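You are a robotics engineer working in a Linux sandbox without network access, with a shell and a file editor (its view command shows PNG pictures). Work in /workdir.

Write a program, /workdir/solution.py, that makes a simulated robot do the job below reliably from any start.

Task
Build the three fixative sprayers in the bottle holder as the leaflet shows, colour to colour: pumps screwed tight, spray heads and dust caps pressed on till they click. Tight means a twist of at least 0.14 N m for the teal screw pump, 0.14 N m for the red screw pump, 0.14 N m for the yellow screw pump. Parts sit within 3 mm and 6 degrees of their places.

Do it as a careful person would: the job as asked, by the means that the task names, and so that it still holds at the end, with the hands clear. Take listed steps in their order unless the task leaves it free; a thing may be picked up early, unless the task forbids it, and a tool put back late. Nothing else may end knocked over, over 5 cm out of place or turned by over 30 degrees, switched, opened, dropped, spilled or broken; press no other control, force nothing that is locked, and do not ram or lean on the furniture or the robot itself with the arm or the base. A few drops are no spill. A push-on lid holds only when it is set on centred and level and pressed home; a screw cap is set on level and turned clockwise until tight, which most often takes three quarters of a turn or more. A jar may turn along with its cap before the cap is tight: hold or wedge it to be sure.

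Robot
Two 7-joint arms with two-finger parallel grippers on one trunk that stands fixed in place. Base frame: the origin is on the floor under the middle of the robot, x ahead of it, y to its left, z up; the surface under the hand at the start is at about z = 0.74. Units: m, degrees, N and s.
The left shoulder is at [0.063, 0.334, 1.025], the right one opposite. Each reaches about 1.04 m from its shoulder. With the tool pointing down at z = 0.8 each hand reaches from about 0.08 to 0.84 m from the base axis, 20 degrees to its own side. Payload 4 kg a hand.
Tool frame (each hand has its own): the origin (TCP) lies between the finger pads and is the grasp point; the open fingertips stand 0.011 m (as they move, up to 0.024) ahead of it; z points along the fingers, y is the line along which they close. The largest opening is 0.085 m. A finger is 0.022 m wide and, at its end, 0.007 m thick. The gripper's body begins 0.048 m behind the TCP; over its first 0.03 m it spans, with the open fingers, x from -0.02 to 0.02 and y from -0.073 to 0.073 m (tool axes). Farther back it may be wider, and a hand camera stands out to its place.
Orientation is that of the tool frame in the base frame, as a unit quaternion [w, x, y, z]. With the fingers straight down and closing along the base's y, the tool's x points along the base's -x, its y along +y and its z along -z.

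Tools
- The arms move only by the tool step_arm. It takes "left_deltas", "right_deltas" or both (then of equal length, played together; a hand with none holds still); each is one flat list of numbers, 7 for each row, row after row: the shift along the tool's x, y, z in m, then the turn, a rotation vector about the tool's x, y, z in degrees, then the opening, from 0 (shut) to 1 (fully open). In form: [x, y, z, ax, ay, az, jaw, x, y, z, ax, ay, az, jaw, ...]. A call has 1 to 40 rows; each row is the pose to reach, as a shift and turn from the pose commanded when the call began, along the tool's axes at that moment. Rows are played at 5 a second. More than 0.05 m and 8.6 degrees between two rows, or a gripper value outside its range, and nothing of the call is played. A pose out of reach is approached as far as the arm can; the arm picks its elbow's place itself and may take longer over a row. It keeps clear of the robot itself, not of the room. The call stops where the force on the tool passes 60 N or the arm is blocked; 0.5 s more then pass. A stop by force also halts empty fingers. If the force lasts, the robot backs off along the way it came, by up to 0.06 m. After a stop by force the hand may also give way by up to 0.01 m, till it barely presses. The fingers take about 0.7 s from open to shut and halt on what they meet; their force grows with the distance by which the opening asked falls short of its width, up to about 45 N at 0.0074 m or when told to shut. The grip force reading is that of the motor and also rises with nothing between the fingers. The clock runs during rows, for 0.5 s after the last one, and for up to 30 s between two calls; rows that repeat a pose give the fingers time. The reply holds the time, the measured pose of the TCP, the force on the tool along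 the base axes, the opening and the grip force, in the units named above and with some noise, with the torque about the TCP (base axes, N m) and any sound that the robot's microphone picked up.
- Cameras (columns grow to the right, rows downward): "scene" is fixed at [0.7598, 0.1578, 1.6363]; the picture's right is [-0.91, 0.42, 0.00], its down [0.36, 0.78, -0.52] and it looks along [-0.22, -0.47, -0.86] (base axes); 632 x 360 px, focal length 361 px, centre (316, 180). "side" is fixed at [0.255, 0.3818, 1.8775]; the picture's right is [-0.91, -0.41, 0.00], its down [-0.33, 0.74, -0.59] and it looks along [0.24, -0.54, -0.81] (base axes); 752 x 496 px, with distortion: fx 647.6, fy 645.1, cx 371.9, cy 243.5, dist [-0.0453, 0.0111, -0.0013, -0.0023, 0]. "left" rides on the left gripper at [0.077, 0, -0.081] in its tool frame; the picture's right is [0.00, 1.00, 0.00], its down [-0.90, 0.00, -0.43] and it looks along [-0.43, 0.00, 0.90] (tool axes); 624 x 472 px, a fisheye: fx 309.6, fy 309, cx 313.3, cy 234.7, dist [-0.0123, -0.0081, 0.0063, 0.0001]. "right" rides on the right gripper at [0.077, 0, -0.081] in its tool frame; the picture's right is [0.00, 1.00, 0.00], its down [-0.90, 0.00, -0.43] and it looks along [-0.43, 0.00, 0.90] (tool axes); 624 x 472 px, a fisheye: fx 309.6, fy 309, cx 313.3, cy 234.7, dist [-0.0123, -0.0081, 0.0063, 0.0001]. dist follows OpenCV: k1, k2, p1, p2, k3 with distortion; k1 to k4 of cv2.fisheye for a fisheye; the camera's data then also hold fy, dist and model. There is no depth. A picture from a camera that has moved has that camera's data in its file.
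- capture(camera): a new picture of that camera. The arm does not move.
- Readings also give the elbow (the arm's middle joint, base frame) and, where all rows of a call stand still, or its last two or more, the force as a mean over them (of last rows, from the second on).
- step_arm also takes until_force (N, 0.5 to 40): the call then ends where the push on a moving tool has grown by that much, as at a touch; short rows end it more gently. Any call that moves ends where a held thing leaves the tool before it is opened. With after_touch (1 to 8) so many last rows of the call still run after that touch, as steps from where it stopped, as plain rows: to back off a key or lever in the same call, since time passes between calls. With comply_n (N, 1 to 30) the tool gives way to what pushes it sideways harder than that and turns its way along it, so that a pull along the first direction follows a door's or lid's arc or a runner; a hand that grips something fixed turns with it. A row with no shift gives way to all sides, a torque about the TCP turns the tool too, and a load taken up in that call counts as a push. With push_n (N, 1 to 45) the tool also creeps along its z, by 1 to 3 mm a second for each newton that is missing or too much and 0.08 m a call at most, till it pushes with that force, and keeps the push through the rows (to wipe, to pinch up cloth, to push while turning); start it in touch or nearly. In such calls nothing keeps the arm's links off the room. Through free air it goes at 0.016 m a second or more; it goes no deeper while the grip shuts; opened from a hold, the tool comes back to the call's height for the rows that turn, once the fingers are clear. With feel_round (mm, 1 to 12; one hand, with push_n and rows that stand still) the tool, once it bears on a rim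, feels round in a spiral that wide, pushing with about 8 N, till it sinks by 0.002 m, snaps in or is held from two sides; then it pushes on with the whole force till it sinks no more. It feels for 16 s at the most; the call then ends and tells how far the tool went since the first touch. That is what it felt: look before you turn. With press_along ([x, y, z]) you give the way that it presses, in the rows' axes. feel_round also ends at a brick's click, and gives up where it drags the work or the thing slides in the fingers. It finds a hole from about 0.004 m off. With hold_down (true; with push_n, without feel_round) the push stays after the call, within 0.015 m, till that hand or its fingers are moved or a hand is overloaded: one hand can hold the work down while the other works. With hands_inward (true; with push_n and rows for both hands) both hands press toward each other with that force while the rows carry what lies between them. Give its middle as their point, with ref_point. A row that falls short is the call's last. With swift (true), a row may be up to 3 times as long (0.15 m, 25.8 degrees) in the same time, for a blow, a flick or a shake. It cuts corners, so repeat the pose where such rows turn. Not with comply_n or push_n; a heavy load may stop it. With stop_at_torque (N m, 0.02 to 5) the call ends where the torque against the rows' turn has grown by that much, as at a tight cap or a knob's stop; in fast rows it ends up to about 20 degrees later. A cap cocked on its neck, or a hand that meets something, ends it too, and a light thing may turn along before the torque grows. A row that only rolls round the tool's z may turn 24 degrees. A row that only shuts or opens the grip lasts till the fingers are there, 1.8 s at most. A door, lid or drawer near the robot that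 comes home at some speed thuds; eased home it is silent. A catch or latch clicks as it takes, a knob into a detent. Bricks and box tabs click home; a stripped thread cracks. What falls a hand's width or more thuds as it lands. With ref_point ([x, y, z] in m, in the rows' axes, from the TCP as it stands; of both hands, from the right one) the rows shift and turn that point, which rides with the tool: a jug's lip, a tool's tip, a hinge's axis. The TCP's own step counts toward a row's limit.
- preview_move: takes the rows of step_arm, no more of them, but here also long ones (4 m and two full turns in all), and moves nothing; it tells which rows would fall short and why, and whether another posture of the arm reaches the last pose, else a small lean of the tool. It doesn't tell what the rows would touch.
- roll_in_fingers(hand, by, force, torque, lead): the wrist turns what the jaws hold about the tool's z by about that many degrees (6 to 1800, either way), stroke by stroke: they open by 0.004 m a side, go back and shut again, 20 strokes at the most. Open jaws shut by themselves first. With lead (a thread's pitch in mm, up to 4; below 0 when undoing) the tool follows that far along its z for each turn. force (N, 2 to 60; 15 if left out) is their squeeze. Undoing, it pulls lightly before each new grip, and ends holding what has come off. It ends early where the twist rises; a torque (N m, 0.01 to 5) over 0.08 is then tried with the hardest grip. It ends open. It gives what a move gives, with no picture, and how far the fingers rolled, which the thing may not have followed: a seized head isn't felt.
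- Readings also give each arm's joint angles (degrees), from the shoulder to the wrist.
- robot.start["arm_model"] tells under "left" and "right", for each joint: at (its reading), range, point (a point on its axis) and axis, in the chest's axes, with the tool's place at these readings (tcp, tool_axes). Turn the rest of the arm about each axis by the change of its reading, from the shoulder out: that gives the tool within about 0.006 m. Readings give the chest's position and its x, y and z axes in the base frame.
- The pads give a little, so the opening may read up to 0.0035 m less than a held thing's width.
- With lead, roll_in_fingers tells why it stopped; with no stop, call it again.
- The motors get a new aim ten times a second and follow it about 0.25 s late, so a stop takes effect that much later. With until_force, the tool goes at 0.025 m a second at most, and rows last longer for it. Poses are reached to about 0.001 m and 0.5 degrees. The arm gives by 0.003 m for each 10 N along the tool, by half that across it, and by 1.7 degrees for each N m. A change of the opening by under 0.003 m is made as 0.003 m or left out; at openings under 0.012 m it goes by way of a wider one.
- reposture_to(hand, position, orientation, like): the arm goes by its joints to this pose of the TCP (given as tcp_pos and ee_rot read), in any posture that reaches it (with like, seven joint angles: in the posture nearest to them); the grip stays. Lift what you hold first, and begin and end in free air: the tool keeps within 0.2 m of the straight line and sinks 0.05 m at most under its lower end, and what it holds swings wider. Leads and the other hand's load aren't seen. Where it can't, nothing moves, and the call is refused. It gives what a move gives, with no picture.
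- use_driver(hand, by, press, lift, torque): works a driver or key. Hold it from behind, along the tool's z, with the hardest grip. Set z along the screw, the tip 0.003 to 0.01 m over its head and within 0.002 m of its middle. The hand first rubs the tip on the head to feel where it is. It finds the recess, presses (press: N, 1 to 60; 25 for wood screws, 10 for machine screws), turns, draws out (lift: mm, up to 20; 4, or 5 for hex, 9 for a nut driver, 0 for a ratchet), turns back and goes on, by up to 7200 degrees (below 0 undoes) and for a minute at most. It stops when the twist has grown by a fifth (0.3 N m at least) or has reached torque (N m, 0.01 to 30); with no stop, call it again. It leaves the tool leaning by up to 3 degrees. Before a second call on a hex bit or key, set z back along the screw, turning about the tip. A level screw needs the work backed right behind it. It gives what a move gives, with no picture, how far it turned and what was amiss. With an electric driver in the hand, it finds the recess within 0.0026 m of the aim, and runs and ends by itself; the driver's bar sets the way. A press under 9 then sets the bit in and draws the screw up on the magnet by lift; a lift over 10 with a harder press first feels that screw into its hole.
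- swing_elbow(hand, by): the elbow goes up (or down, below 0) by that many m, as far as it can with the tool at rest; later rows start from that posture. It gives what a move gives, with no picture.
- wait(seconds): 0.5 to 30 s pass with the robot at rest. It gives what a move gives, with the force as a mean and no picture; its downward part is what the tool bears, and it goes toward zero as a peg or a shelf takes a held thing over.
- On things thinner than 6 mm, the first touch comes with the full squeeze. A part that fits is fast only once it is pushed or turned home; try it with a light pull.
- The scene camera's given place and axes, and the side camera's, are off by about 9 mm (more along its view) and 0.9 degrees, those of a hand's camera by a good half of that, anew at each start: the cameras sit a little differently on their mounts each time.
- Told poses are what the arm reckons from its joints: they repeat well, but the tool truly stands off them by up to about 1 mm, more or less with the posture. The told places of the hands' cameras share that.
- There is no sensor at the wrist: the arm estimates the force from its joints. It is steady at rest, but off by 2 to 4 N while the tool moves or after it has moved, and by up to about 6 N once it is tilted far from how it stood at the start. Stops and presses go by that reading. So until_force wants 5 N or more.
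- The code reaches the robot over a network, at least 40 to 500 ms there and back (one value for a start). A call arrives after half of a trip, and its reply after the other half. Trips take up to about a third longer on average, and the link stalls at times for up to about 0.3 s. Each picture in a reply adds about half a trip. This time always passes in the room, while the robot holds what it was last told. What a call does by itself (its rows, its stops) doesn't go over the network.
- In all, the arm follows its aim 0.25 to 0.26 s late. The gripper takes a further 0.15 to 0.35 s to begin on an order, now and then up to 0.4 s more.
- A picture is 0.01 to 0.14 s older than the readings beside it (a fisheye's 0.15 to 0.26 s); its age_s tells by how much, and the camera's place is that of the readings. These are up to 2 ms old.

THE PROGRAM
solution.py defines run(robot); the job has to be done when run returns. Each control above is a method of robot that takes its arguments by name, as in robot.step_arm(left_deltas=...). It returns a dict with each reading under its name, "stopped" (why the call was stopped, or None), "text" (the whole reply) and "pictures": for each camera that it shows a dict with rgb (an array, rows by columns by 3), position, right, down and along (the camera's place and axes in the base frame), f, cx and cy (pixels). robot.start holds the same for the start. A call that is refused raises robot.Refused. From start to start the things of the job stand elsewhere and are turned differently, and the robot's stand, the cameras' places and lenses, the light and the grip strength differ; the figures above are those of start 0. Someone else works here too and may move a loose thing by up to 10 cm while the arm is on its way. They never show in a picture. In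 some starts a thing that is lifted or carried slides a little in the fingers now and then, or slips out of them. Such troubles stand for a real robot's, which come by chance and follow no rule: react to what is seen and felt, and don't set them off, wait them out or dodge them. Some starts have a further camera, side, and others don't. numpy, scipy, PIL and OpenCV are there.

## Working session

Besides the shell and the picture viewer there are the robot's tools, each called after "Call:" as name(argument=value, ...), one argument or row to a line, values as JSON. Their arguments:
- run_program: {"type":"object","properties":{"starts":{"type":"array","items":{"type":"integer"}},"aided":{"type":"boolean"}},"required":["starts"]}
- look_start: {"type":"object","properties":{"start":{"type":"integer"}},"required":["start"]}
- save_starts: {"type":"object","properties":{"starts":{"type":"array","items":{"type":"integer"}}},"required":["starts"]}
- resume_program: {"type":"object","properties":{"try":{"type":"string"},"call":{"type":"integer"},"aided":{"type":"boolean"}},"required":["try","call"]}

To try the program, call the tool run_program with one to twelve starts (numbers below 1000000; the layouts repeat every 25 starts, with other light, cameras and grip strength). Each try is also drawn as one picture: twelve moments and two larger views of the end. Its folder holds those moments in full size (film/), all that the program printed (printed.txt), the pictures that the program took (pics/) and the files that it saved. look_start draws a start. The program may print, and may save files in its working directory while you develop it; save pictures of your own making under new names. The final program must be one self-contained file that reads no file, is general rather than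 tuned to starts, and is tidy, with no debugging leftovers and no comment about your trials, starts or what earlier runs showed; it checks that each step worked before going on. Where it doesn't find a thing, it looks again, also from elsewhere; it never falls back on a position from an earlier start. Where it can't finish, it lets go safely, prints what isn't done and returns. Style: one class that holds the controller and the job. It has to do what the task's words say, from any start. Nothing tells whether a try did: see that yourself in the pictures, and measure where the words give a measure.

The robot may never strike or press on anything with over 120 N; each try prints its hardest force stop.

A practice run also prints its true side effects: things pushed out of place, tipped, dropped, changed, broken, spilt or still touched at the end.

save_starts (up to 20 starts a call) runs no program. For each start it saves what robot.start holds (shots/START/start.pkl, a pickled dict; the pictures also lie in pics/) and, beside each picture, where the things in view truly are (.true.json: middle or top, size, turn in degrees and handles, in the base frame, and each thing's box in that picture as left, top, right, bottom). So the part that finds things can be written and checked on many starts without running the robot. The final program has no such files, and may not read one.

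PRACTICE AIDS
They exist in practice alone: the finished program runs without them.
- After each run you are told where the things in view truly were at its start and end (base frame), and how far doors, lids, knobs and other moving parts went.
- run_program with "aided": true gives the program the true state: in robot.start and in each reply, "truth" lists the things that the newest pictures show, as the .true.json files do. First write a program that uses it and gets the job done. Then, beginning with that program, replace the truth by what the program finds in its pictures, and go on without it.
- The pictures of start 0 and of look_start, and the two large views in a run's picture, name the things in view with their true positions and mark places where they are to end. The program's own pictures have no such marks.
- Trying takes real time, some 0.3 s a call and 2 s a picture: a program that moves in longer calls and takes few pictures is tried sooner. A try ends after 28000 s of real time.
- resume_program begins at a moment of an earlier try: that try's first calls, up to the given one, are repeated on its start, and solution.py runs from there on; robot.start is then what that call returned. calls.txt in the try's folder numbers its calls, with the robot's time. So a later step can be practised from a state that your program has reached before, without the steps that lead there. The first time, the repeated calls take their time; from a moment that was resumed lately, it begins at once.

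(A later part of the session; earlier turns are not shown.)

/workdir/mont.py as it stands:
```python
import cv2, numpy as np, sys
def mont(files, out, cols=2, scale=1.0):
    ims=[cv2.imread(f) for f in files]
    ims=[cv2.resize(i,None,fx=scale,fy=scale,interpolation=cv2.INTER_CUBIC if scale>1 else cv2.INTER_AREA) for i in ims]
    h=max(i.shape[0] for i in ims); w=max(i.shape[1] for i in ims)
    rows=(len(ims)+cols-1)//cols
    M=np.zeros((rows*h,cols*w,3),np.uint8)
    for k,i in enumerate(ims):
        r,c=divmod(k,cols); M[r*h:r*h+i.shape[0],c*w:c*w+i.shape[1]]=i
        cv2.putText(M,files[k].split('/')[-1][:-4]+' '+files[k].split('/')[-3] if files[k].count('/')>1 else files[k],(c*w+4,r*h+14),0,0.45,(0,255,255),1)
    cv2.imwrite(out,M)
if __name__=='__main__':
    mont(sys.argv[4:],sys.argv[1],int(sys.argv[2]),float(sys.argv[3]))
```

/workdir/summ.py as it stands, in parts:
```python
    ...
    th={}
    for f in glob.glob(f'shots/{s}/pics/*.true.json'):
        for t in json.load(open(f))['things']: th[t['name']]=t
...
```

```bash
cd /workdir; cat > solution.py <<'E'
import numpy as np, cv2, pickle
from scipy.spatial.transform import Rotation as Rot

def q2R(q): return Rot.from_quat([q[1],q[2],q[3],q[0]]).as_matrix()
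DOWN=np.diag([-1.,1.,-1.])
def Rz(a): return Rot.from_euler('z',a,degrees=True).as_matrix()
def Ry(a): return Rot.from_euler('y',a,degrees=True).as_matrix()
class C:
    def __init__(s,robot):
        s.r=robot; s.last=robot.start
    def pose(s,h): return np.array(s.last[h+'_tcp_pos']), q2R(s.last[h+'_ee_rot'])
    def move(s,h,p,R,jaw=1.0,**kw):
        p0,R0=s.pose(h)
        d=R0.T@(np.array(p)-p0); rv=Rot.from_matrix(R0.T@R).as_rotvec(degrees=True)
        n=int(max(1,np.ceil(np.linalg.norm(d)/0.04),np.ceil(np.linalg.norm(rv)/8)))
        rows=[]
        for i in range(1,n+1): rows+=list(d*i/n)+list(rv*i/n)+[jaw]
        rows+=rows[-7:]
        s.last=s.r.step_arm(**{h+'_deltas':[float(x) for x in rows]},**kw)
        print(s.last['text'], list(s.last['pictures']), list(s.last))
    def cap(s,c):
        r=s.r.capture(camera=c); print(r['text'], list(r)); return r
def run(robot):
    c=C(robot)
    print([m for m in dir(robot) if not m.startswith('_')])
    c.move('left',[0.45,0.25,1.05],DOWN)
    c.move('right',[0.70,-0.33,1.02],Ry(-30)@DOWN); c.cap('right')
    c.move('right',[0.79,-0.22,0.95],Ry(-30)@DOWN); c.cap('right')
    c.move('right',[0.79,-0.33,0.95],Ry(-30)@DOWN); c.cap('right')
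    c.move('right',[0.79,-0.43,0.95],Ry(-30)@DOWN); c.cap('right')
    c.move('right',[0.60,-0.35,0.90],DOWN); c.cap('right')
    c.move('right',[0.46,-0.346,0.82],DOWN); c.cap('right')
    c.move('right',[0.52,-0.44,0.81],DOWN); c.cap('right')
    c.move('right',[0.52,-0.44,0.95],DOWN);
    c.move('right',[0.62,-0.6,0.90],DOWN); c.cap('right')
    c.move('left',[0.50,-0.04,0.95],DOWN); c.cap('left')
    c.move('left',[0.49,-0.008,0.89],DOWN); c.cap('left')
    c.cap('scene'); c.cap('side')
E
```

```text
(no output)
```

Call:
run_program(
  starts=[4],
  aided=true,
)

```text
start 4: the program ran to its end; ended at 23 s after 24 calls; force stops 0; side effects: none; picture: runs/004_start4/film.png
truly, at the start (base frame, m): small teal bottle middle [0.487, -0.008, 0.796], turned 8.0 degrees; small red bottle middle [0.67, -0.014, 0.796], turned 56.0 degrees; small yellow bottle middle [0.543, -0.075, 0.796], turned 111.0 degrees; teal screw pump middle [0.461, -0.346, 0.753], turned -116.0 degrees; teal spray head middle [0.691, -0.254, 0.748], turned -159.0 degrees; teal dust cap middle [0.517, -0.413, 0.754], turned 53.0 degrees; red screw pump middle [0.647, -0.479, 0.753], turned 117.0 degrees; red spray head middle [0.722, -0.303, 0.748], turned -37.0 degrees; red dust cap middle [0.475, -0.482, 0.754], turned 29.0 degrees; yellow screw pump middle [0.76, -0.648, 0.753], turned -6.0 degrees; yellow spray head middle [0.529, -0.464, 0.748], turned -105.0 degrees; yellow dust cap middle [0.376, -0.566, 0.754], turned 21.0 degrees; red hand rest stick middle [0.634, 0.071, 0.758], turned 0.0 degrees; pump stand middle [0.63, -0.608, 0.786], turned 0.0 degrees; dust trough middle [0.634, 0.128, 0.763], turned 0.0 degrees; grey batten rest middle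 [0.635, 0.16, 0.749], turned -90.0 degrees
truly, at the end (base frame, m): small teal bottle middle [0.487, -0.008, 0.796], turned 8.0 degrees; small red bottle middle [0.67, -0.014, 0.796], turned 56.0 degrees; small yellow bottle middle [0.543, -0.075, 0.796], turned 111.0 degrees; teal screw pump middle [0.461, -0.346, 0.753], turned -116.0 degrees; teal spray head middle [0.691, -0.254, 0.748], turned -159.0 degrees; teal dust cap middle [0.517, -0.413, 0.754], turned 53.0 degrees; red screw pump middle [0.647, -0.479, 0.753], turned 117.0 degrees; red spray head middle [0.722, -0.303, 0.748], turned -37.0 degrees; red dust cap middle [0.475, -0.482, 0.754], turned 29.0 degrees; yellow screw pump middle [0.76, -0.648, 0.753], turned -6.0 degrees; yellow spray head middle [0.529, -0.464, 0.748], turned -105.0 degrees; yellow dust cap middle [0.376, -0.566, 0.754], turned 21.0 degrees; pump stand middle [0.63, -0.608, 0.786], turned 0.0 degrees; red hand rest stick middle [0.634, 0.071, 0.758], turned 0.0 degrees; dust trough middle [0.634, 0.128, 0.763], turned 0.0 degrees; grey batten rest middle [0.635, 0.16, 0.749], turned -90.0 degrees
t: [0.0, 0.001, 1.0, 0.001]
left_wrist_force: [-0.3, 1.0, 0.7]
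left_torque: [-0.2, -0.06, -0.09]
left_width: 0.0853
left_grip_force: 0.1
left_joint angles: [40.4, 40.5, 0.8, 65.5, -0.5, 74.1, 140.5]
left_elbow: [0.272, 0.1572, 1.345]
right_tcp_pos: [0.6195, -0.6, 0.8996]
right_ee_rot: [0.001, 0.002, 1.0, -0.001]
right_wrist_force: [-0.6, -1.3, 0.3]
right_torque: [0.2, -0.21, -0.16]
right_width: 0.0853
right_grip_force: 0.0
right_joint angles: [-11.2, 52.0, 35.4, 58.1, -27.9, 77.2, -138.7]
right_elbow: [0.3859, -0.401, 1.281]
left joints allow a turn about the tool's z of: [60.0, -350.0]
chest position: [-0.0, -0.0001, 1.0246]
chest axes: [[1.0, 0.0, 0.0], [0.0, 1.0, 0.0], [0.0, 0.0, 1.0]] [] ['stopped', 'text', 'clock', 'left_tcp_pos', 'left_ee_rot', 'left_wrist_force', 'left_torque', 'left_width', 'left_grip_force', 'left_joint angles', 'left_elbow', 'right_tcp_pos', 'right_ee_rot', 'right_wrist_force', 'right_torque', 'right_width', 'right_grip_force', 'right_joint angles', 'right_elbow', "left joints allow a turn about the tool's z of", 'chest position', 'chest axes', 'truth', 'pictures']
taken ['stopped', 'text', 'taken', 'truth', 'pictures']
clock: 22.9
left_tcp_pos: [0.4895, -0.0079, 0.8907]
left_ee_rot: [0.0, 0.0, 1.0, 0.0]
left_wrist_force: [0.2, 0.2, 0.8]
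left_torque: [0.03, 0.06, 0.06]
left_width: 0.0853
left_grip_force: 0.0
left_joint angles: [38.0, 39.8, -0.1, 78.3, 0.1, 62.0, 141.9]
left_elbow: [0.2761, 0.1691, 1.348]
right_tcp_pos: [0.6196, -0.5998, 0.8994]
right_ee_rot: [0.0, 0.002, 1.0, -0.001]
right_wrist_force: [-0.5, -1.2, 0.3]
right_torque: [0.19, -0.23, -0.14]
right_width: 0.0853
right_grip_force: 0.1
right_joint angles: [-11.2, 52.0, 35.4, 58.1, -27.9, 77.2, -138.7]
right_elbow: [0.3859, -0.401, 1.281]
left joints allow a turn about the tool's z of: [70.0, -360.0]
chest position: [-0.0, -0.0001, 1.0246]
chest axes: [[1.0, 0.0, 0.0], [0.0, 1.0, 0.0], [0.0, 0.0, 1.0]] [] ['stopped', 'text', 'clock', 'left_tcp_pos', 'left_ee_rot', 'left_wrist_force', 'left_torque', 'left_width', 'left_grip_force', 'left_joint angles', 'left_elbow', 'right_tcp_pos', 'right_ee_rot', 'right_wrist_force', 'right_torque', 'right_width', 'right_grip_force', 'right_joint angles', 'right_elbow', "left joints allow a turn about the tool's z of", 'chest position', 'chest axes', 'truth', 'pictures']
taken ['stopped', 'text', 'taken', 'truth', 'pictures']
taken ['stopped', 'text', 'taken', 'truth', 'pictures']
taken ['stopped', 'text', 'taken', 'truth', 'pictures']
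```

```bash
cd /workdir; ls runs/004_start4 runs/004_start4/pics; cat runs/004_start4/calls.txt | cut -c1-200; head -c 2500 runs/004_start4/printed.txt
```

```text
runs/004_start4:
calls.txt
film
film.png
pics
printed.txt
solution.py

runs/004_start4/pics:
000_left.json
000_left.png
000_right.json
000_right.png
000_scene.json
000_scene.png
000_side.json
000_side.png
004_right.json
004_right.png
006_right.json
006_right.png
008_right.json
008_right.png
011_right.json
011_right.png
013_right.json
013_right.png
015_right.json
015_right.png
018_right.json
018_right.png
021_right.json
021_right.png
024_left.json
024_left.png
026_left.json
026_left.png
027_scene.json
027_scene.png
028_side.json
028_side.png
1 2.5 s step_arm
2 5.2 s step_arm
3 5.3 s capture
4 7.0 s step_arm
5 7.1 s capture
6 8.6 s step_arm
7 8.7 s capture
8 10.2 s step_arm
9 10.3 s capture
10 12.3 s step_arm
11 12.3 s capture
12 14.1 s step_arm
13 14.2 s capture
14 15.6 s step_arm
15 15.6 s capture
16 17.2 s step_arm
17 19.1 s step_arm
18 19.1 s capture
19 21.7 s step_arm
20 21.7 s capture
21 22.9 s step_arm
22 23.0 s capture
23 23.1 s capture
24 23.1 s capture
['Refused', 'start']
clock: 2.5
left_tcp_pos: [0.4502, 0.25, 1.051]
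left_ee_rot: [0.0, 0.0, 1.0, 0.0]
left_wrist_force: [0.1, 0.0, -1.1]
left_torque: [0.02, 0.29, -0.14]
left_width: 0.0853
left_grip_force: 0.0
left_joint angles: [15.6, 12.7, 5.3, 91.1, -1.2, 76.3, 169.9]
left_elbow: [0.1509, 0.3101, 1.435]
right_tcp_pos: [0.4447, -0.5381, 1.0811]
right_ee_rot: [0.0, -0.001, 1.0, 0.0]
right_wrist_force: [0.2, 0.5, 0.0]
right_torque: [-0.07, 0.04, 0.05]
right_width: 0.0853
right_grip_force: 0.1
right_joint angles: [-2.2, 19.0, 38.1, 80.3, -11.7, 84.6, -140.0]
right_elbow: [0.2001, -0.3422, 1.4211]
left joints allow a turn about the tool's z of: [10.0, -360.0]
chest position: [-0.0, -0.0001, 1.0246]
chest axes: [[1.0, 0.0, 0.0], [0.0, 1.0, 0.0], [0.0, 0.0, 1.0]] [] ['stopped', 'text', 'clock', 'left_tcp_pos', 'left_ee_rot', 'left_wrist_force', 'left_torque', 'left_width', 'left_grip_force', 'left_joint angles', 'left_elbow', 'right_tcp_pos', 'right_ee_rot', 'right_wrist_force', 'right_torque', 'right_width', 'right_grip_force', 'right_joint angles', 'right_elbow', "left joints allow a turn about the tool's z of", 'chest position', 'chest axes', 'truth', 'pictures']
clock: 5.2
left_tcp_pos: [0.4502, 0.2496, 1.0508]
left_ee_rot: [0.0, 0.0, 1.0, 0.0]
left_wrist_force: [-0.3, 0.3, -0.4]
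left_torque: [-0.02, 0.18, -0.16]
left_width: 0.0853
left_grip_force: 0.0
left_joint angles: [15.6, 12.7, 5.3, 91.1, -1.2, 76.3, 169.9]
left_elbow: [0.1509, 0.3101, 1.435]
right_tcp_pos: [0.7001, -0.33, 1.0196]
right_ee_rot: [0.256, 0.0, 0.967, -0.002]
right_wrist_force: [-0.6, -0.7, 1.6]
right_torque: [0.01, -0.15, -0.04]
right_width: 0.0853
right_grip_force: 0.1
right_joint angles: [19.5, 28.9, 31.0, 84.2, -24.6, 42.4, -161.5]
right_elbow: [0.2559, -0.2672, 1.3921]
right joints allow a turn about the tool's z of: [40.0, -360.0]
chest position: [-0.0, -0.0001, 1.0246]
chest axes: [[1.0, 0.0001, 0.0], [-0.0001, 1.0, 0.0], [0.0, 0.0, 1.0]] [] ['stopped', 'text', 'clock', 'left_tcp_pos', 'left_ee_rot', 'left_wrist_force', 'left_torque', 'left_width', 'left_grip_force', 'left_joint angles', 'left_elbow', 'right_tcp_pos', 'right_ee_rot', 'right_wrist_force', 'right_torque', 'right_width', 'right_grip_force', 'right_joint angles', 'right_elbow', "right joints allow a turn about the tool's z of", 'chest position', 'chest axes', 'truth', 'pictures']
taken ['stopped', 'text', 'taken', 'truth', 'pictures']
clock: 7.0
left_tcp_pos: [0.4502, 0.2498, 1.0508]
left_ee_rot: [0.0, 0.0, 1.0, 0.0]
```

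```bash
cd /workdir; python3 - <<'E'
import cv2, numpy as np
ims=[cv2.rotate(cv2.imread(f'runs/004_start4/pics/{n}_right.png'),cv2.ROTATE_180) for n in ('004','006','008','011')]
M=np.vstack([np.hstack(ims[:2]),np.hstack(ims[2:])])
cv2.imwrite('m1.png',cv2.resize(M,None,fx=1.5,fy=1.5,interpolation=cv2.INTER_CUBIC))
E
python3 mont.py m2.png 3 1 runs/004_start4/pics/{013_right,015_right,018_right,021_right,024_left,026_left}.png
```

```text
(no output)
```

View /workdir/m1.png

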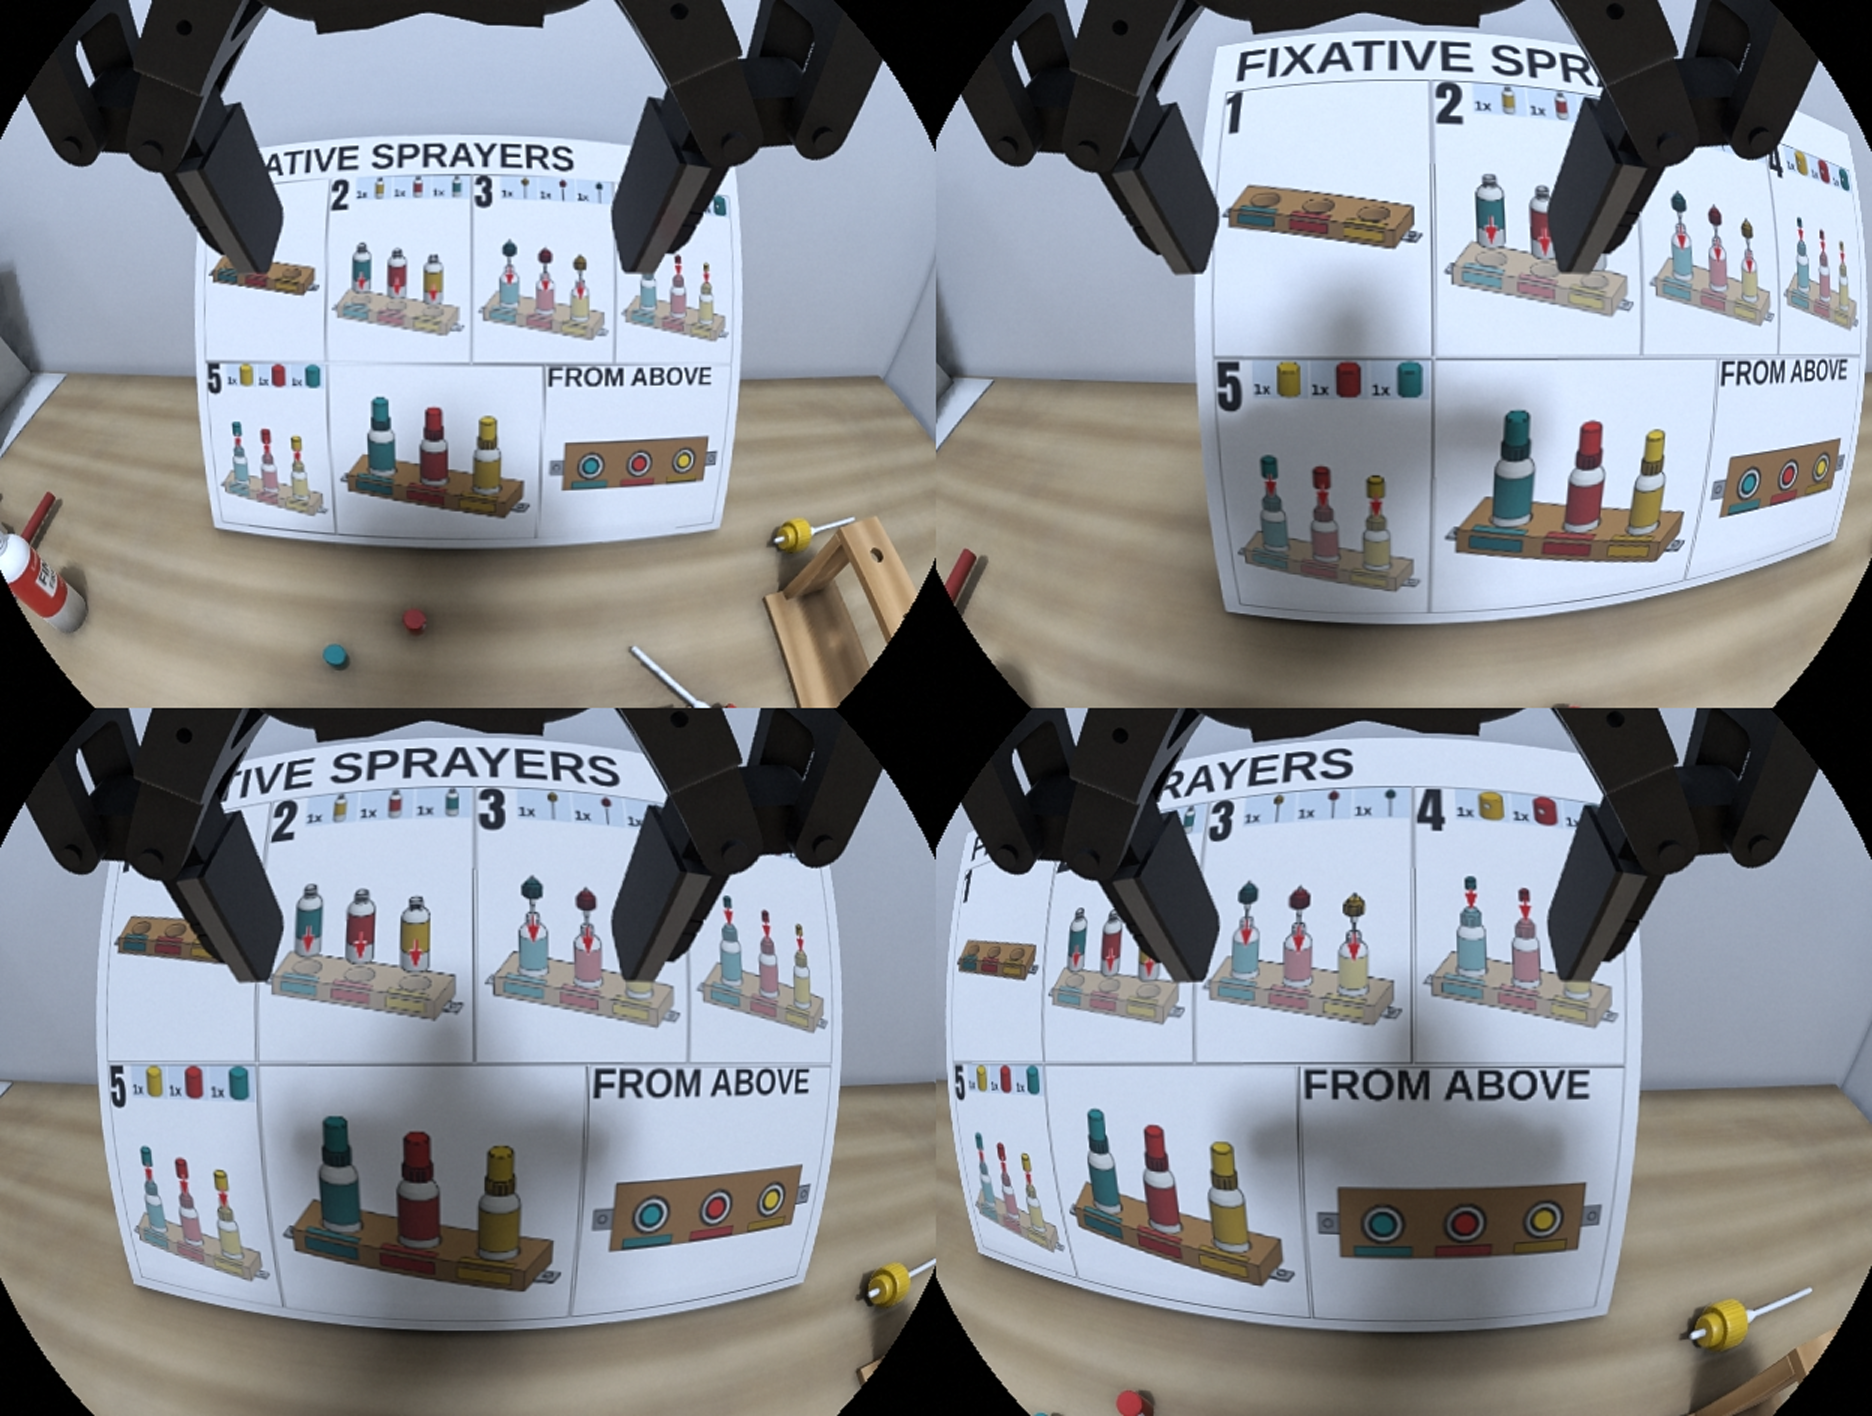

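View /workdir/m2.png

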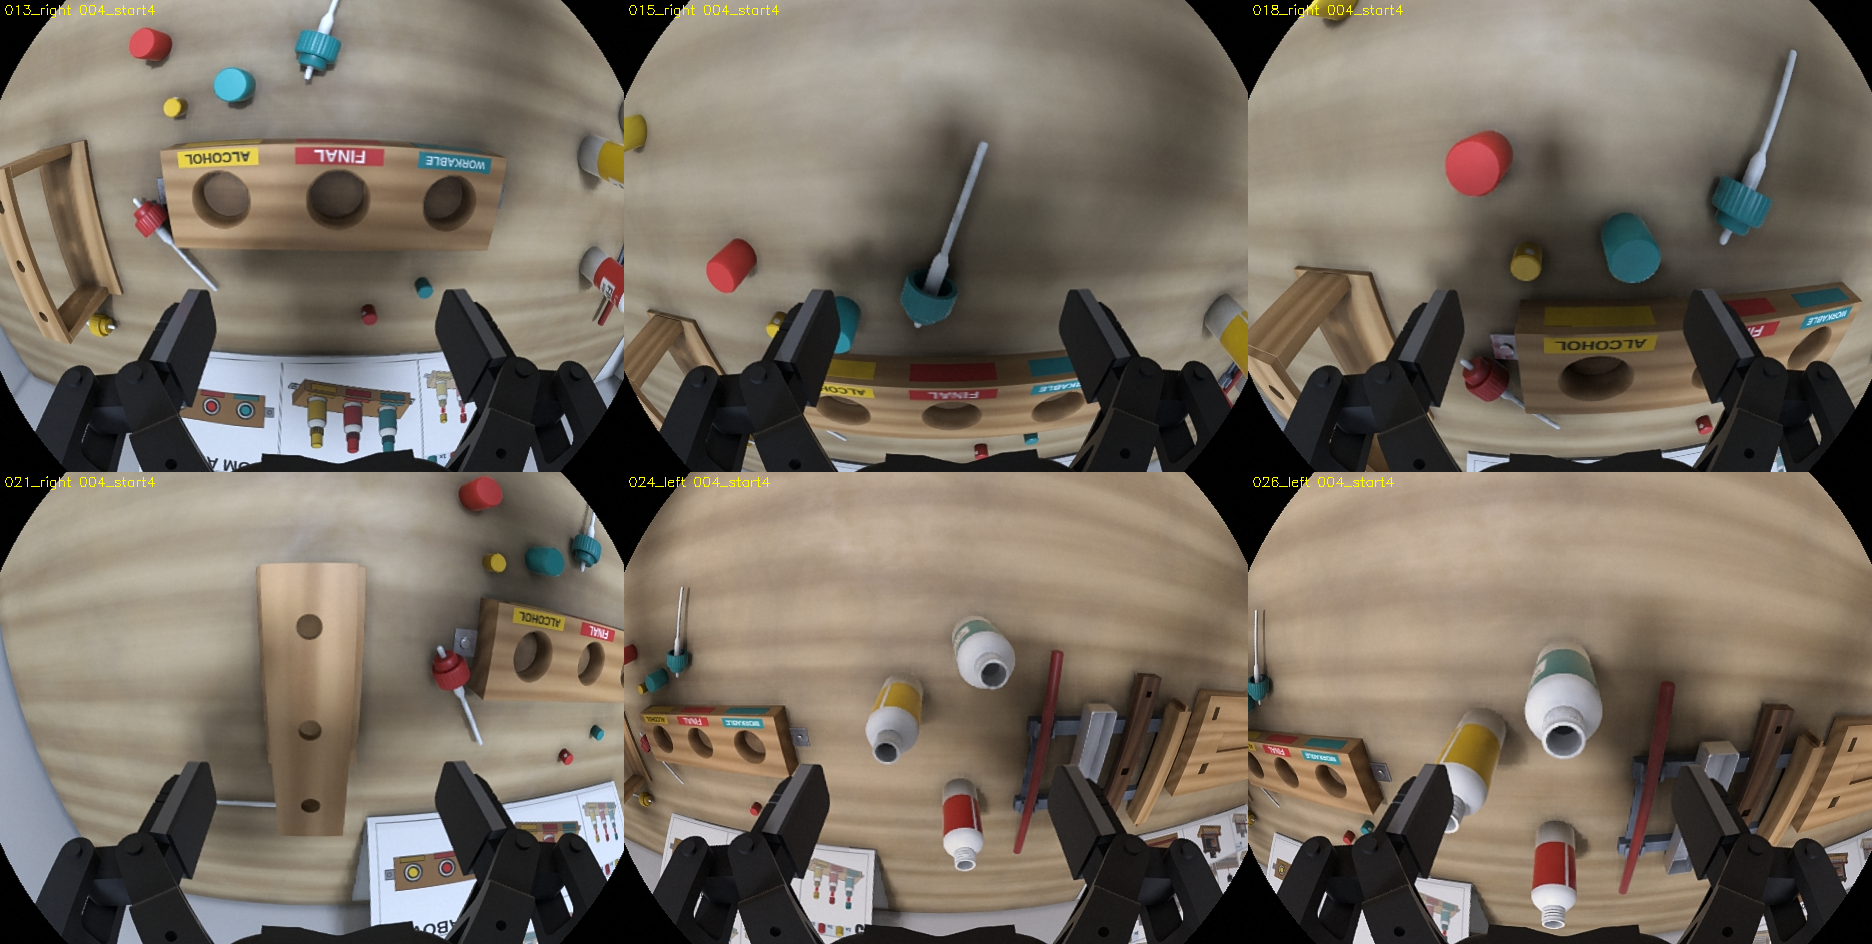

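```bash
cd /workdir; cat > cam.py <<'E'
import numpy as np, cv2, json
class Cam:
    def __init__(s,d,rgb=None):
        s.p=np.array(d['position'],float); s.R=np.array([d['right'],d['down'],d['along']],float)
        s.fx=d['f']; s.fy=d.get('fy',d['f']); s.cx=d['cx']; s.cy=d['cy']
        s.k=np.array(d.get('dist',[0]*5),float); s.model=d.get('model','pin'); s.rgb=rgb if rgb is not None else d.get('rgb')
    def proj(s,P):
        P=np.asarray(P,float); c=(P-s.p)@s.R.T
        x,y,z=c[...,0],c[...,1],c[...,2]
        if s.model=='fisheye':
            r=np.hypot(x,y)+1e-12; t=np.arctan2(r,z); t2=t*t
            td=t*(1+t2*(s.k[0]+t2*(s.k[1]+t2*(s.k[2]+t2*s.k[3]))))
            a,b=x/r*td,y/r*td
        else:
            a,b=x/z,y/z; r2=a*a+b*b; k=s.k
            g=1+r2*(k[0]+r2*(k[1]+r2*k[4]))
            a,b=a*g+2*k[2]*a*b+k[3]*(r2+2*a*a), b*g+k[2]*(r2+2*b*b)+2*k[3]*a*b
        return np.stack([s.fx*a+s.cx,s.fy*b+s.cy],-1)
    def ray(s,uv):
        uv=np.asarray(uv,float); a=(uv[...,0]-s.cx)/s.fx; b=(uv[...,1]-s.cy)/s.fy
        if s.model=='fisheye':
            td=np.hypot(a,b)+1e-12; t=td.copy()
            for _ in range(8):
                t2=t*t; t=td/(1+t2*(s.k[0]+t2*(s.k[1]+t2*(s.k[2]+t2*s.k[3]))))
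            c=np.stack([a/td*np.sin(t),b/td*np.sin(t),np.cos(t)],-1)
        else:
            x,y=a.copy(),b.copy(); k=s.k
            for _ in range(8):
                r2=x*x+y*y; g=1+r2*(k[0]+r2*(k[1]+r2*k[4]))
                x,y=(a-2*k[2]*x*y-k[3]*(r2+2*x*x))/g,(b-k[2]*(r2+2*y*y)-2*k[3]*x*y)/g
            c=np.stack([x,y,np.ones_like(x)],-1); c/=np.linalg.norm(c,axis=-1,keepdims=True)
        return c@s.R
    def onz(s,uv,z):
        d=s.ray(uv); t=(z-s.p[2])/d[...,2]; return s.p+d*t[...,None]
    def ortho(s,c,half,z,res=0.0002):
        # picture: up=+x, left=+y
        hx,hy=(half,half) if np.isscalar(half) else half
        xs=c[0]+np.arange(hx,-hx,-res); ys=c[1]+np.arange(hy,-hy,-res)
        X,Y=np.meshgrid(xs,ys,indexing='ij'); uv=s.proj(np.stack([X,Y,np.full_like(X,z)],-1)).astype(np.float32)
        return cv2.remap(s.rgb,uv[...,0],uv[...,1],cv2.INTER_CUBIC)
def load(path):
    path=path.replace('.png','')
    return Cam(json.load(open(path+'.json')),cv2.imread(path+'.png')[...,::-1].copy())
def grid(im,step,col=(255,255,255)):
    im=im.copy(); h,w=im.shape[:2]; o=im.copy()
    for i in range(-50,51):
        x=int(round(w/2+i*step)); y=int(round(h/2+i*step))
        cv2.line(o,(x,0),(x,h),col if i else (255,0,255),1); cv2.line(o,(0,y),(w,y),col if i else (255,0,255),1)
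    return cv2.addWeighted(im,0.7,o,0.3,0)
def save(f,im): cv2.imwrite(f,np.ascontiguousarray(im[...,::-1]))
E
python3 - <<'E'
from cam import *
D='runs/004_start4/pics/'
a=load(D+'018_right'); b=load(D+'013_right'); c=load(D+'021_right')
i1=grid(a.ortho((0.461,-0.346),(0.07,0.035),0.7535,0.00015),0.01/0.00015)
i2=grid(b.ortho((0.60,-0.34),(0.07,0.15),0.77,0.00015),0.01/0.00015)
save('m1.png',i1); save('m2.png',i2)
save('m3.png',grid(c.ortho((0.63,-0.608),(0.1,0.05),0.832,0.0002),50))
E
```

```text
(no output)
```

View /workdir/m1.png

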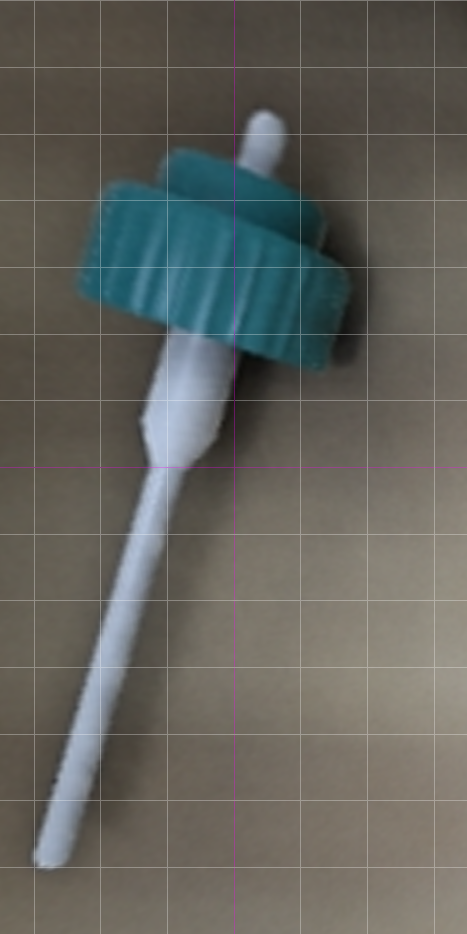

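View /workdir/m2.png

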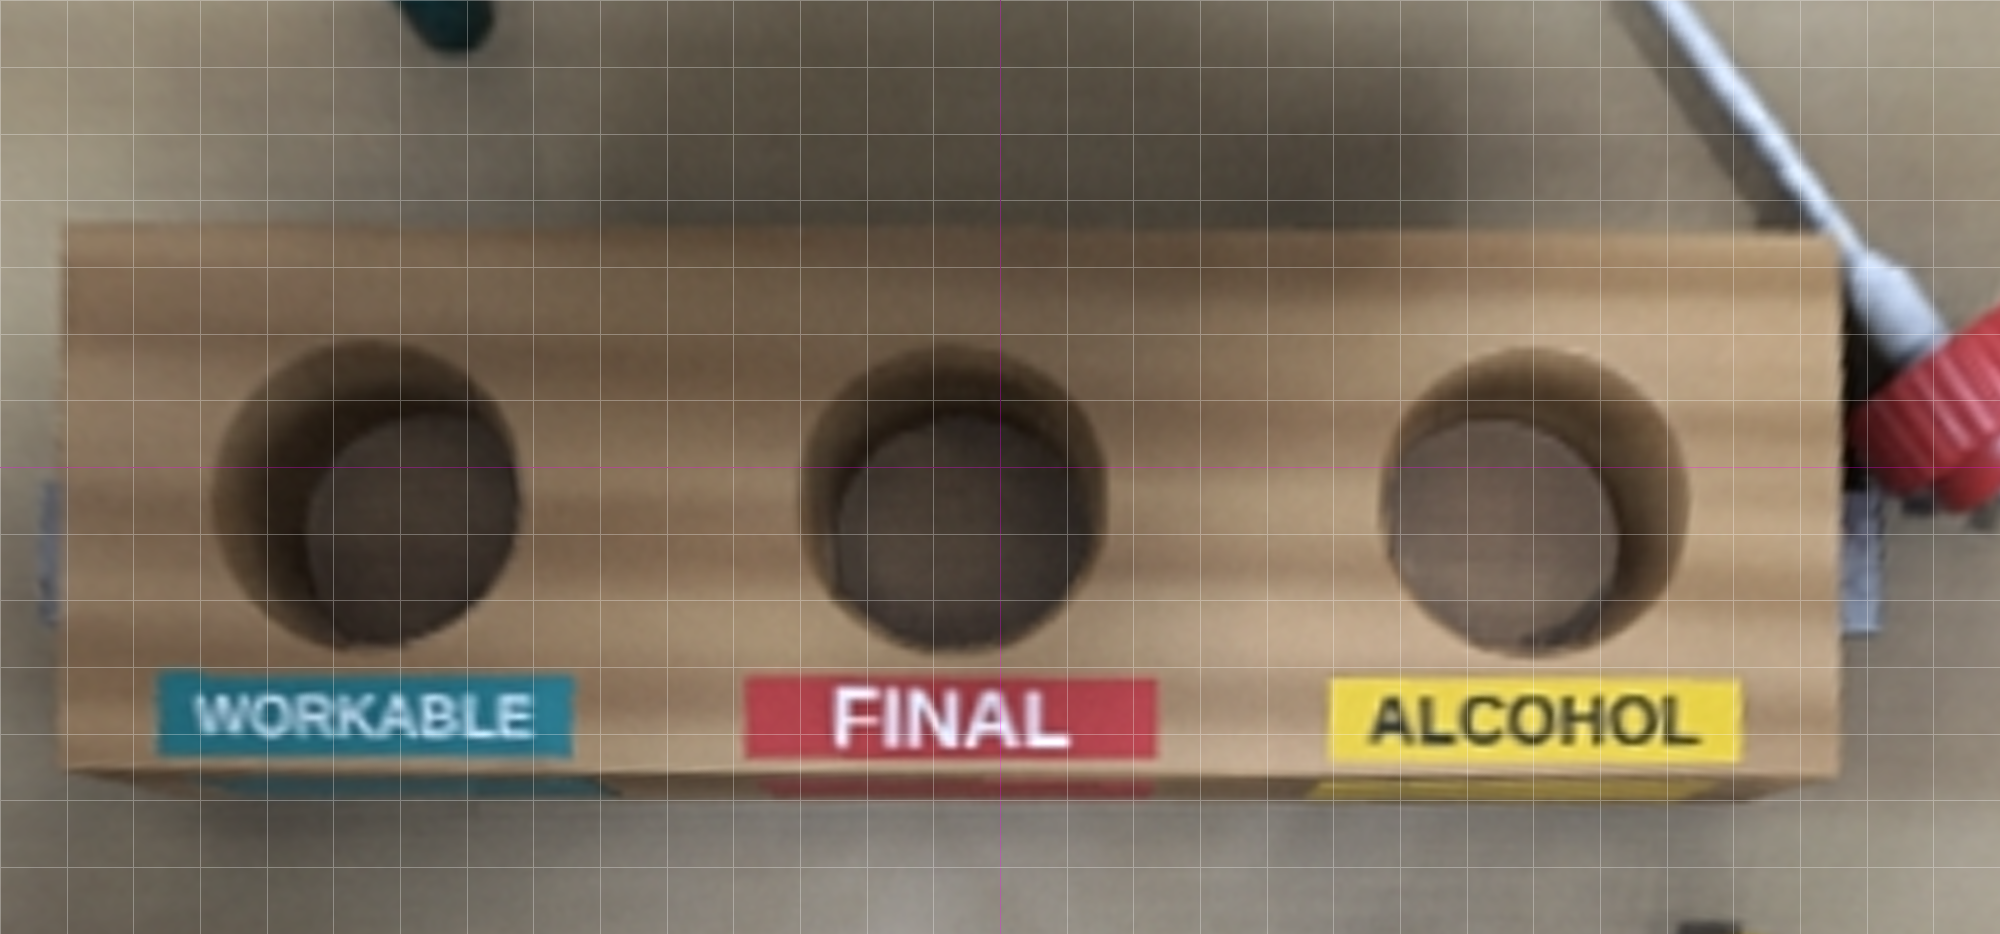

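View /workdir/m3.png

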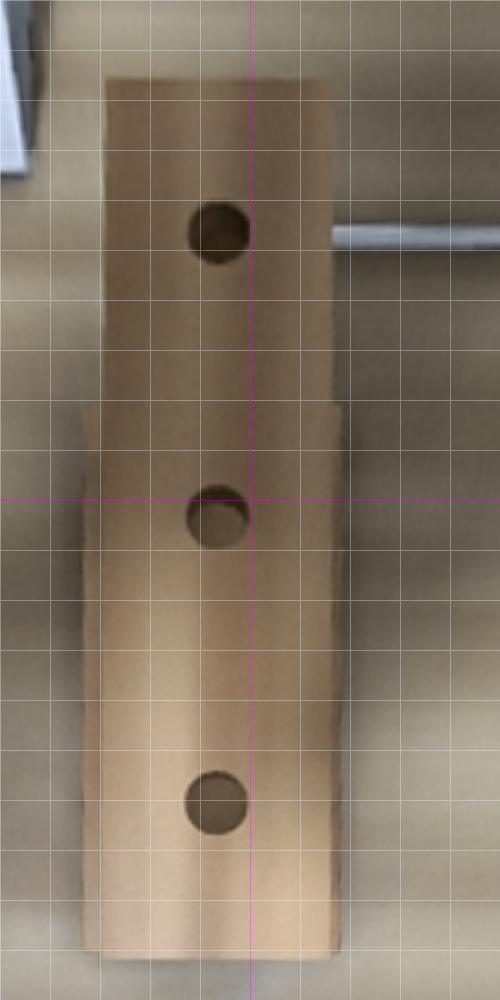

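```bash
cd /workdir; cat > lay.py <<'E'
import pickle, json, glob, sys, numpy as np, cv2
from cam import *
def truth(s):
    th={}
    for f in glob.glob(f'shots/{s}/pics/*.true.json'):
        for t in json.load(open(f))['things']: th[t['name']]=t
    return th
if __name__=='__main__':
  ims=[]
  for s in range(25):
    th=truth(s)
    best=None
    c=load(f'shots/{s}/pics/000_scene'); 
    im=c.ortho((0.62,-0.32),(0.33,0.50),0.755,0.0017).copy()
    def px(p): return (int((0.18-p[1])/0.0017),int((0.95-p[0])/0.0017))
    for n,t in th.items():
        col={'teal':(0,255,255),'red':(255,0,0),'yellow':(255,255,0)}
        k=[v for a,v in col.items() if a in n]
        if not k or 'rest' in n: continue
        cv2.circle(im,px(t['centre']),int(t['size'][0]/2/0.0017),k[0],1)
    cv2.circle(im,px((0.06,-0.33)),int(0.73/0.0017),(0,255,0),1)
    cv2.putText(im,str(s),(5,20),0,0.7,(255,255,255),2)
    ims.append(im)
    print(s,len([n for n in th if 'pump' in n or 'bottle' in n or 'cap' in n or 'head' in n]),[ (n,round(float(np.hypot(t['centre'][0]-0.06,t['centre'][1]+0.33)),3)) for n,t in th.items() if np.hypot(t['centre'][0]-0.06,t['centre'][1]+0.33)>0.70 and any(w in n for w in('screw','bottle','cap','head'))], [t['tilt'] for n,t in th.items() if any(w in n for w in('screw','bottle','cap','head'))], th.get('pump stand',{}).get('centre'), th.get('pump stand',{}).get('yaw'))
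  ims+= [ims[0]*0]*2
  for k in range(3):
    save(f'm{k+1}.png',np.vstack([np.hstack(ims[k*9+r*3:k*9+r*3+3]) for r in range(3)]))
E
python3 lay.py
```

```text
0 13 [('small red bottle', 0.714)] [0, 0, 0, 88, 0, 0, 88, 0, 0, 88, 0, 0] [0.682, -0.564, 0.786] 2.0
1 13 [('teal dust cap', 0.779), ('yellow dust cap', 0.759)] [0, 0, 0, 88, 0, 0, 88, 0, 0, 88, 0, 0] [0.544, -0.571, 0.786] 16.0
2 13 [] [0, 0, 0, 88, 0, 0, 88, 0, 0, 88, 0, 0] [0.572, -0.579, 0.786] -16.0
3 13 [('teal screw pump', 0.762)] [0, 0, 0, 88, 0, 0, 88, 0, 0, 88, 0, 0] [0.63, -0.608, 0.786] 0.0
4 13 [('yellow screw pump', 0.769)] [0, 0, 0, 88, 0, 0, 88, 0, 0, 88, 0, 0] [0.63, -0.608, 0.786] 0.0
5 13 [('small red bottle', 0.7)] [0, 0, 0, 88, 0, 0, 88, 0, 0, 88, 0, 0] [0.63, -0.558, 0.786] 0.0
6 13 [('small yellow bottle', 0.705), ('teal dust cap', 0.707)] [0, 0, 0, 88, 0, 0, 88, 0, 0, 88, 0, 0] [0.68, -0.558, 0.786] 0.0
7 13 [('yellow screw pump', 0.746), ('yellow dust cap', 0.72)] [0, 0, 0, 88, 0, 0, 88, 0, 0, 88, 0, 0] [0.656, -0.586, 0.786] 0.0
8 12 [('small teal bottle', 0.713)] [0, 0, 0, 88, 0, 0, 88, 0, 0, 88, 0, 0] None None
9 13 [('small red bottle', 0.77), ('teal screw pump', 0.713), ('red dust cap', 0.718), ('yellow screw pump', 0.7)] [0, 0, 0, 88, 0, 0, 88, 0, 0, 88, 0, 0] [0.68, -0.558, 0.786] 0.0
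10 13 [('red dust cap', 0.732)] [0, 0, 0, 88, 0, 0, 88, 0, 0, 88, 0, 0] [0.63, -0.658, 0.786] 0.0
11 13 [('small red bottle', 0.727), ('small yellow bottle', 0.769), ('teal dust cap', 0.713), ('red spray head', 0.828), ('red dust cap', 0.709), ('yellow spray head', 0.722)] [0, 0, 0, 88, 0, 0, 88, 0, 0, 88, 0, 0] [0.58, -0.591, 0.786] 23.0
12 13 [('small yellow bottle', 0.843)] [0, 0, 0, 88, 0, 0, 93, 0, 0, 88, 0, 0] [0.614, -0.529, 0.786] 20.0
13 13 [('teal screw pump', 0.762), ('red spray head', 0.708), ('yellow dust cap', 0.719)] [0, 0, 0, 88, 0, 0, 88, 0, 0, 88, 0, 0] [0.68, -0.608, 0.786] 0.0
14 13 [('small teal bottle', 0.804)] [0, 0, 0, 88, 0, 0, 88, 0, 0, 88, 0, 0] [0.63, -0.558, 0.786] 0.0
15 13 [('small red bottle', 0.723), ('red dust cap', 0.794), ('yellow spray head', 0.713)] [0, 0, 0, 88, 0, 0, 90, 0, 0, 88, 0, 0] [0.63, -0.608, 0.786] 0.0
16 13 [] [0, 0, 0, 88, 0, 0, 88, 0, 0, 90, 0, 0] [0.521, -0.632, 0.786] 6.0
17 13 [('small red bottle', 0.717), ('red spray head', 0.728), ('yellow screw pump', 0.739), ('yellow spray head', 0.705)] [0, 0, 0, 88, 0, 0, 88, 0, 0, 88, 0, 0] [0.723, -0.586, 0.786] -22.0
18 13 [('teal dust cap', 0.776)] [0, 0, 0, 88, 0, 0, 88, 0, 0, 88, 0, 0] [0.606, -0.56, 0.786] -1.0
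19 13 [('small red bottle', 0.763)] [0, 0, 0, 88, 0, 0, 88, 0, 0, 88, 0, 0] [0.498, -0.563, 0.786] 6.0
20 13 [('teal screw pump', 0.7), ('yellow screw pump', 0.709), ('yellow spray head', 0.835)] [0, 0, 0, 88, 0, 0, 88, 0, 0, 86, 0, 0] [0.68, -0.535, 0.786] -6.0
21 13 [('small yellow bottle', 0.876)] [0, 0, 0, 88, 0, 0, 88, 0, 0, 88, 0, 0] [0.658, -0.516, 0.786] -24.0
22 13 [('small red bottle', 0.761), ('small yellow bottle', 0.727), ('yellow screw pump', 0.756), ('yellow spray head', 0.72)] [0, 0, 0, 88, 0, 0, 88, 0, 0, 88, 0, 0] [0.727, -0.549, 0.786] 24.0
23 12 [('red screw pump', 0.709)] [0, 0, 0, 88, 0, 0, 88, 0, 0, 88, 0, 0] None None
24 13 [('teal screw pump', 0.733), ('teal spray head', 0.805)] [0, 0, 0, 129, 0, 0, 88, 0, 0, 88, 0, 0] [0.63, -0.558, 0.786] 0.0
```

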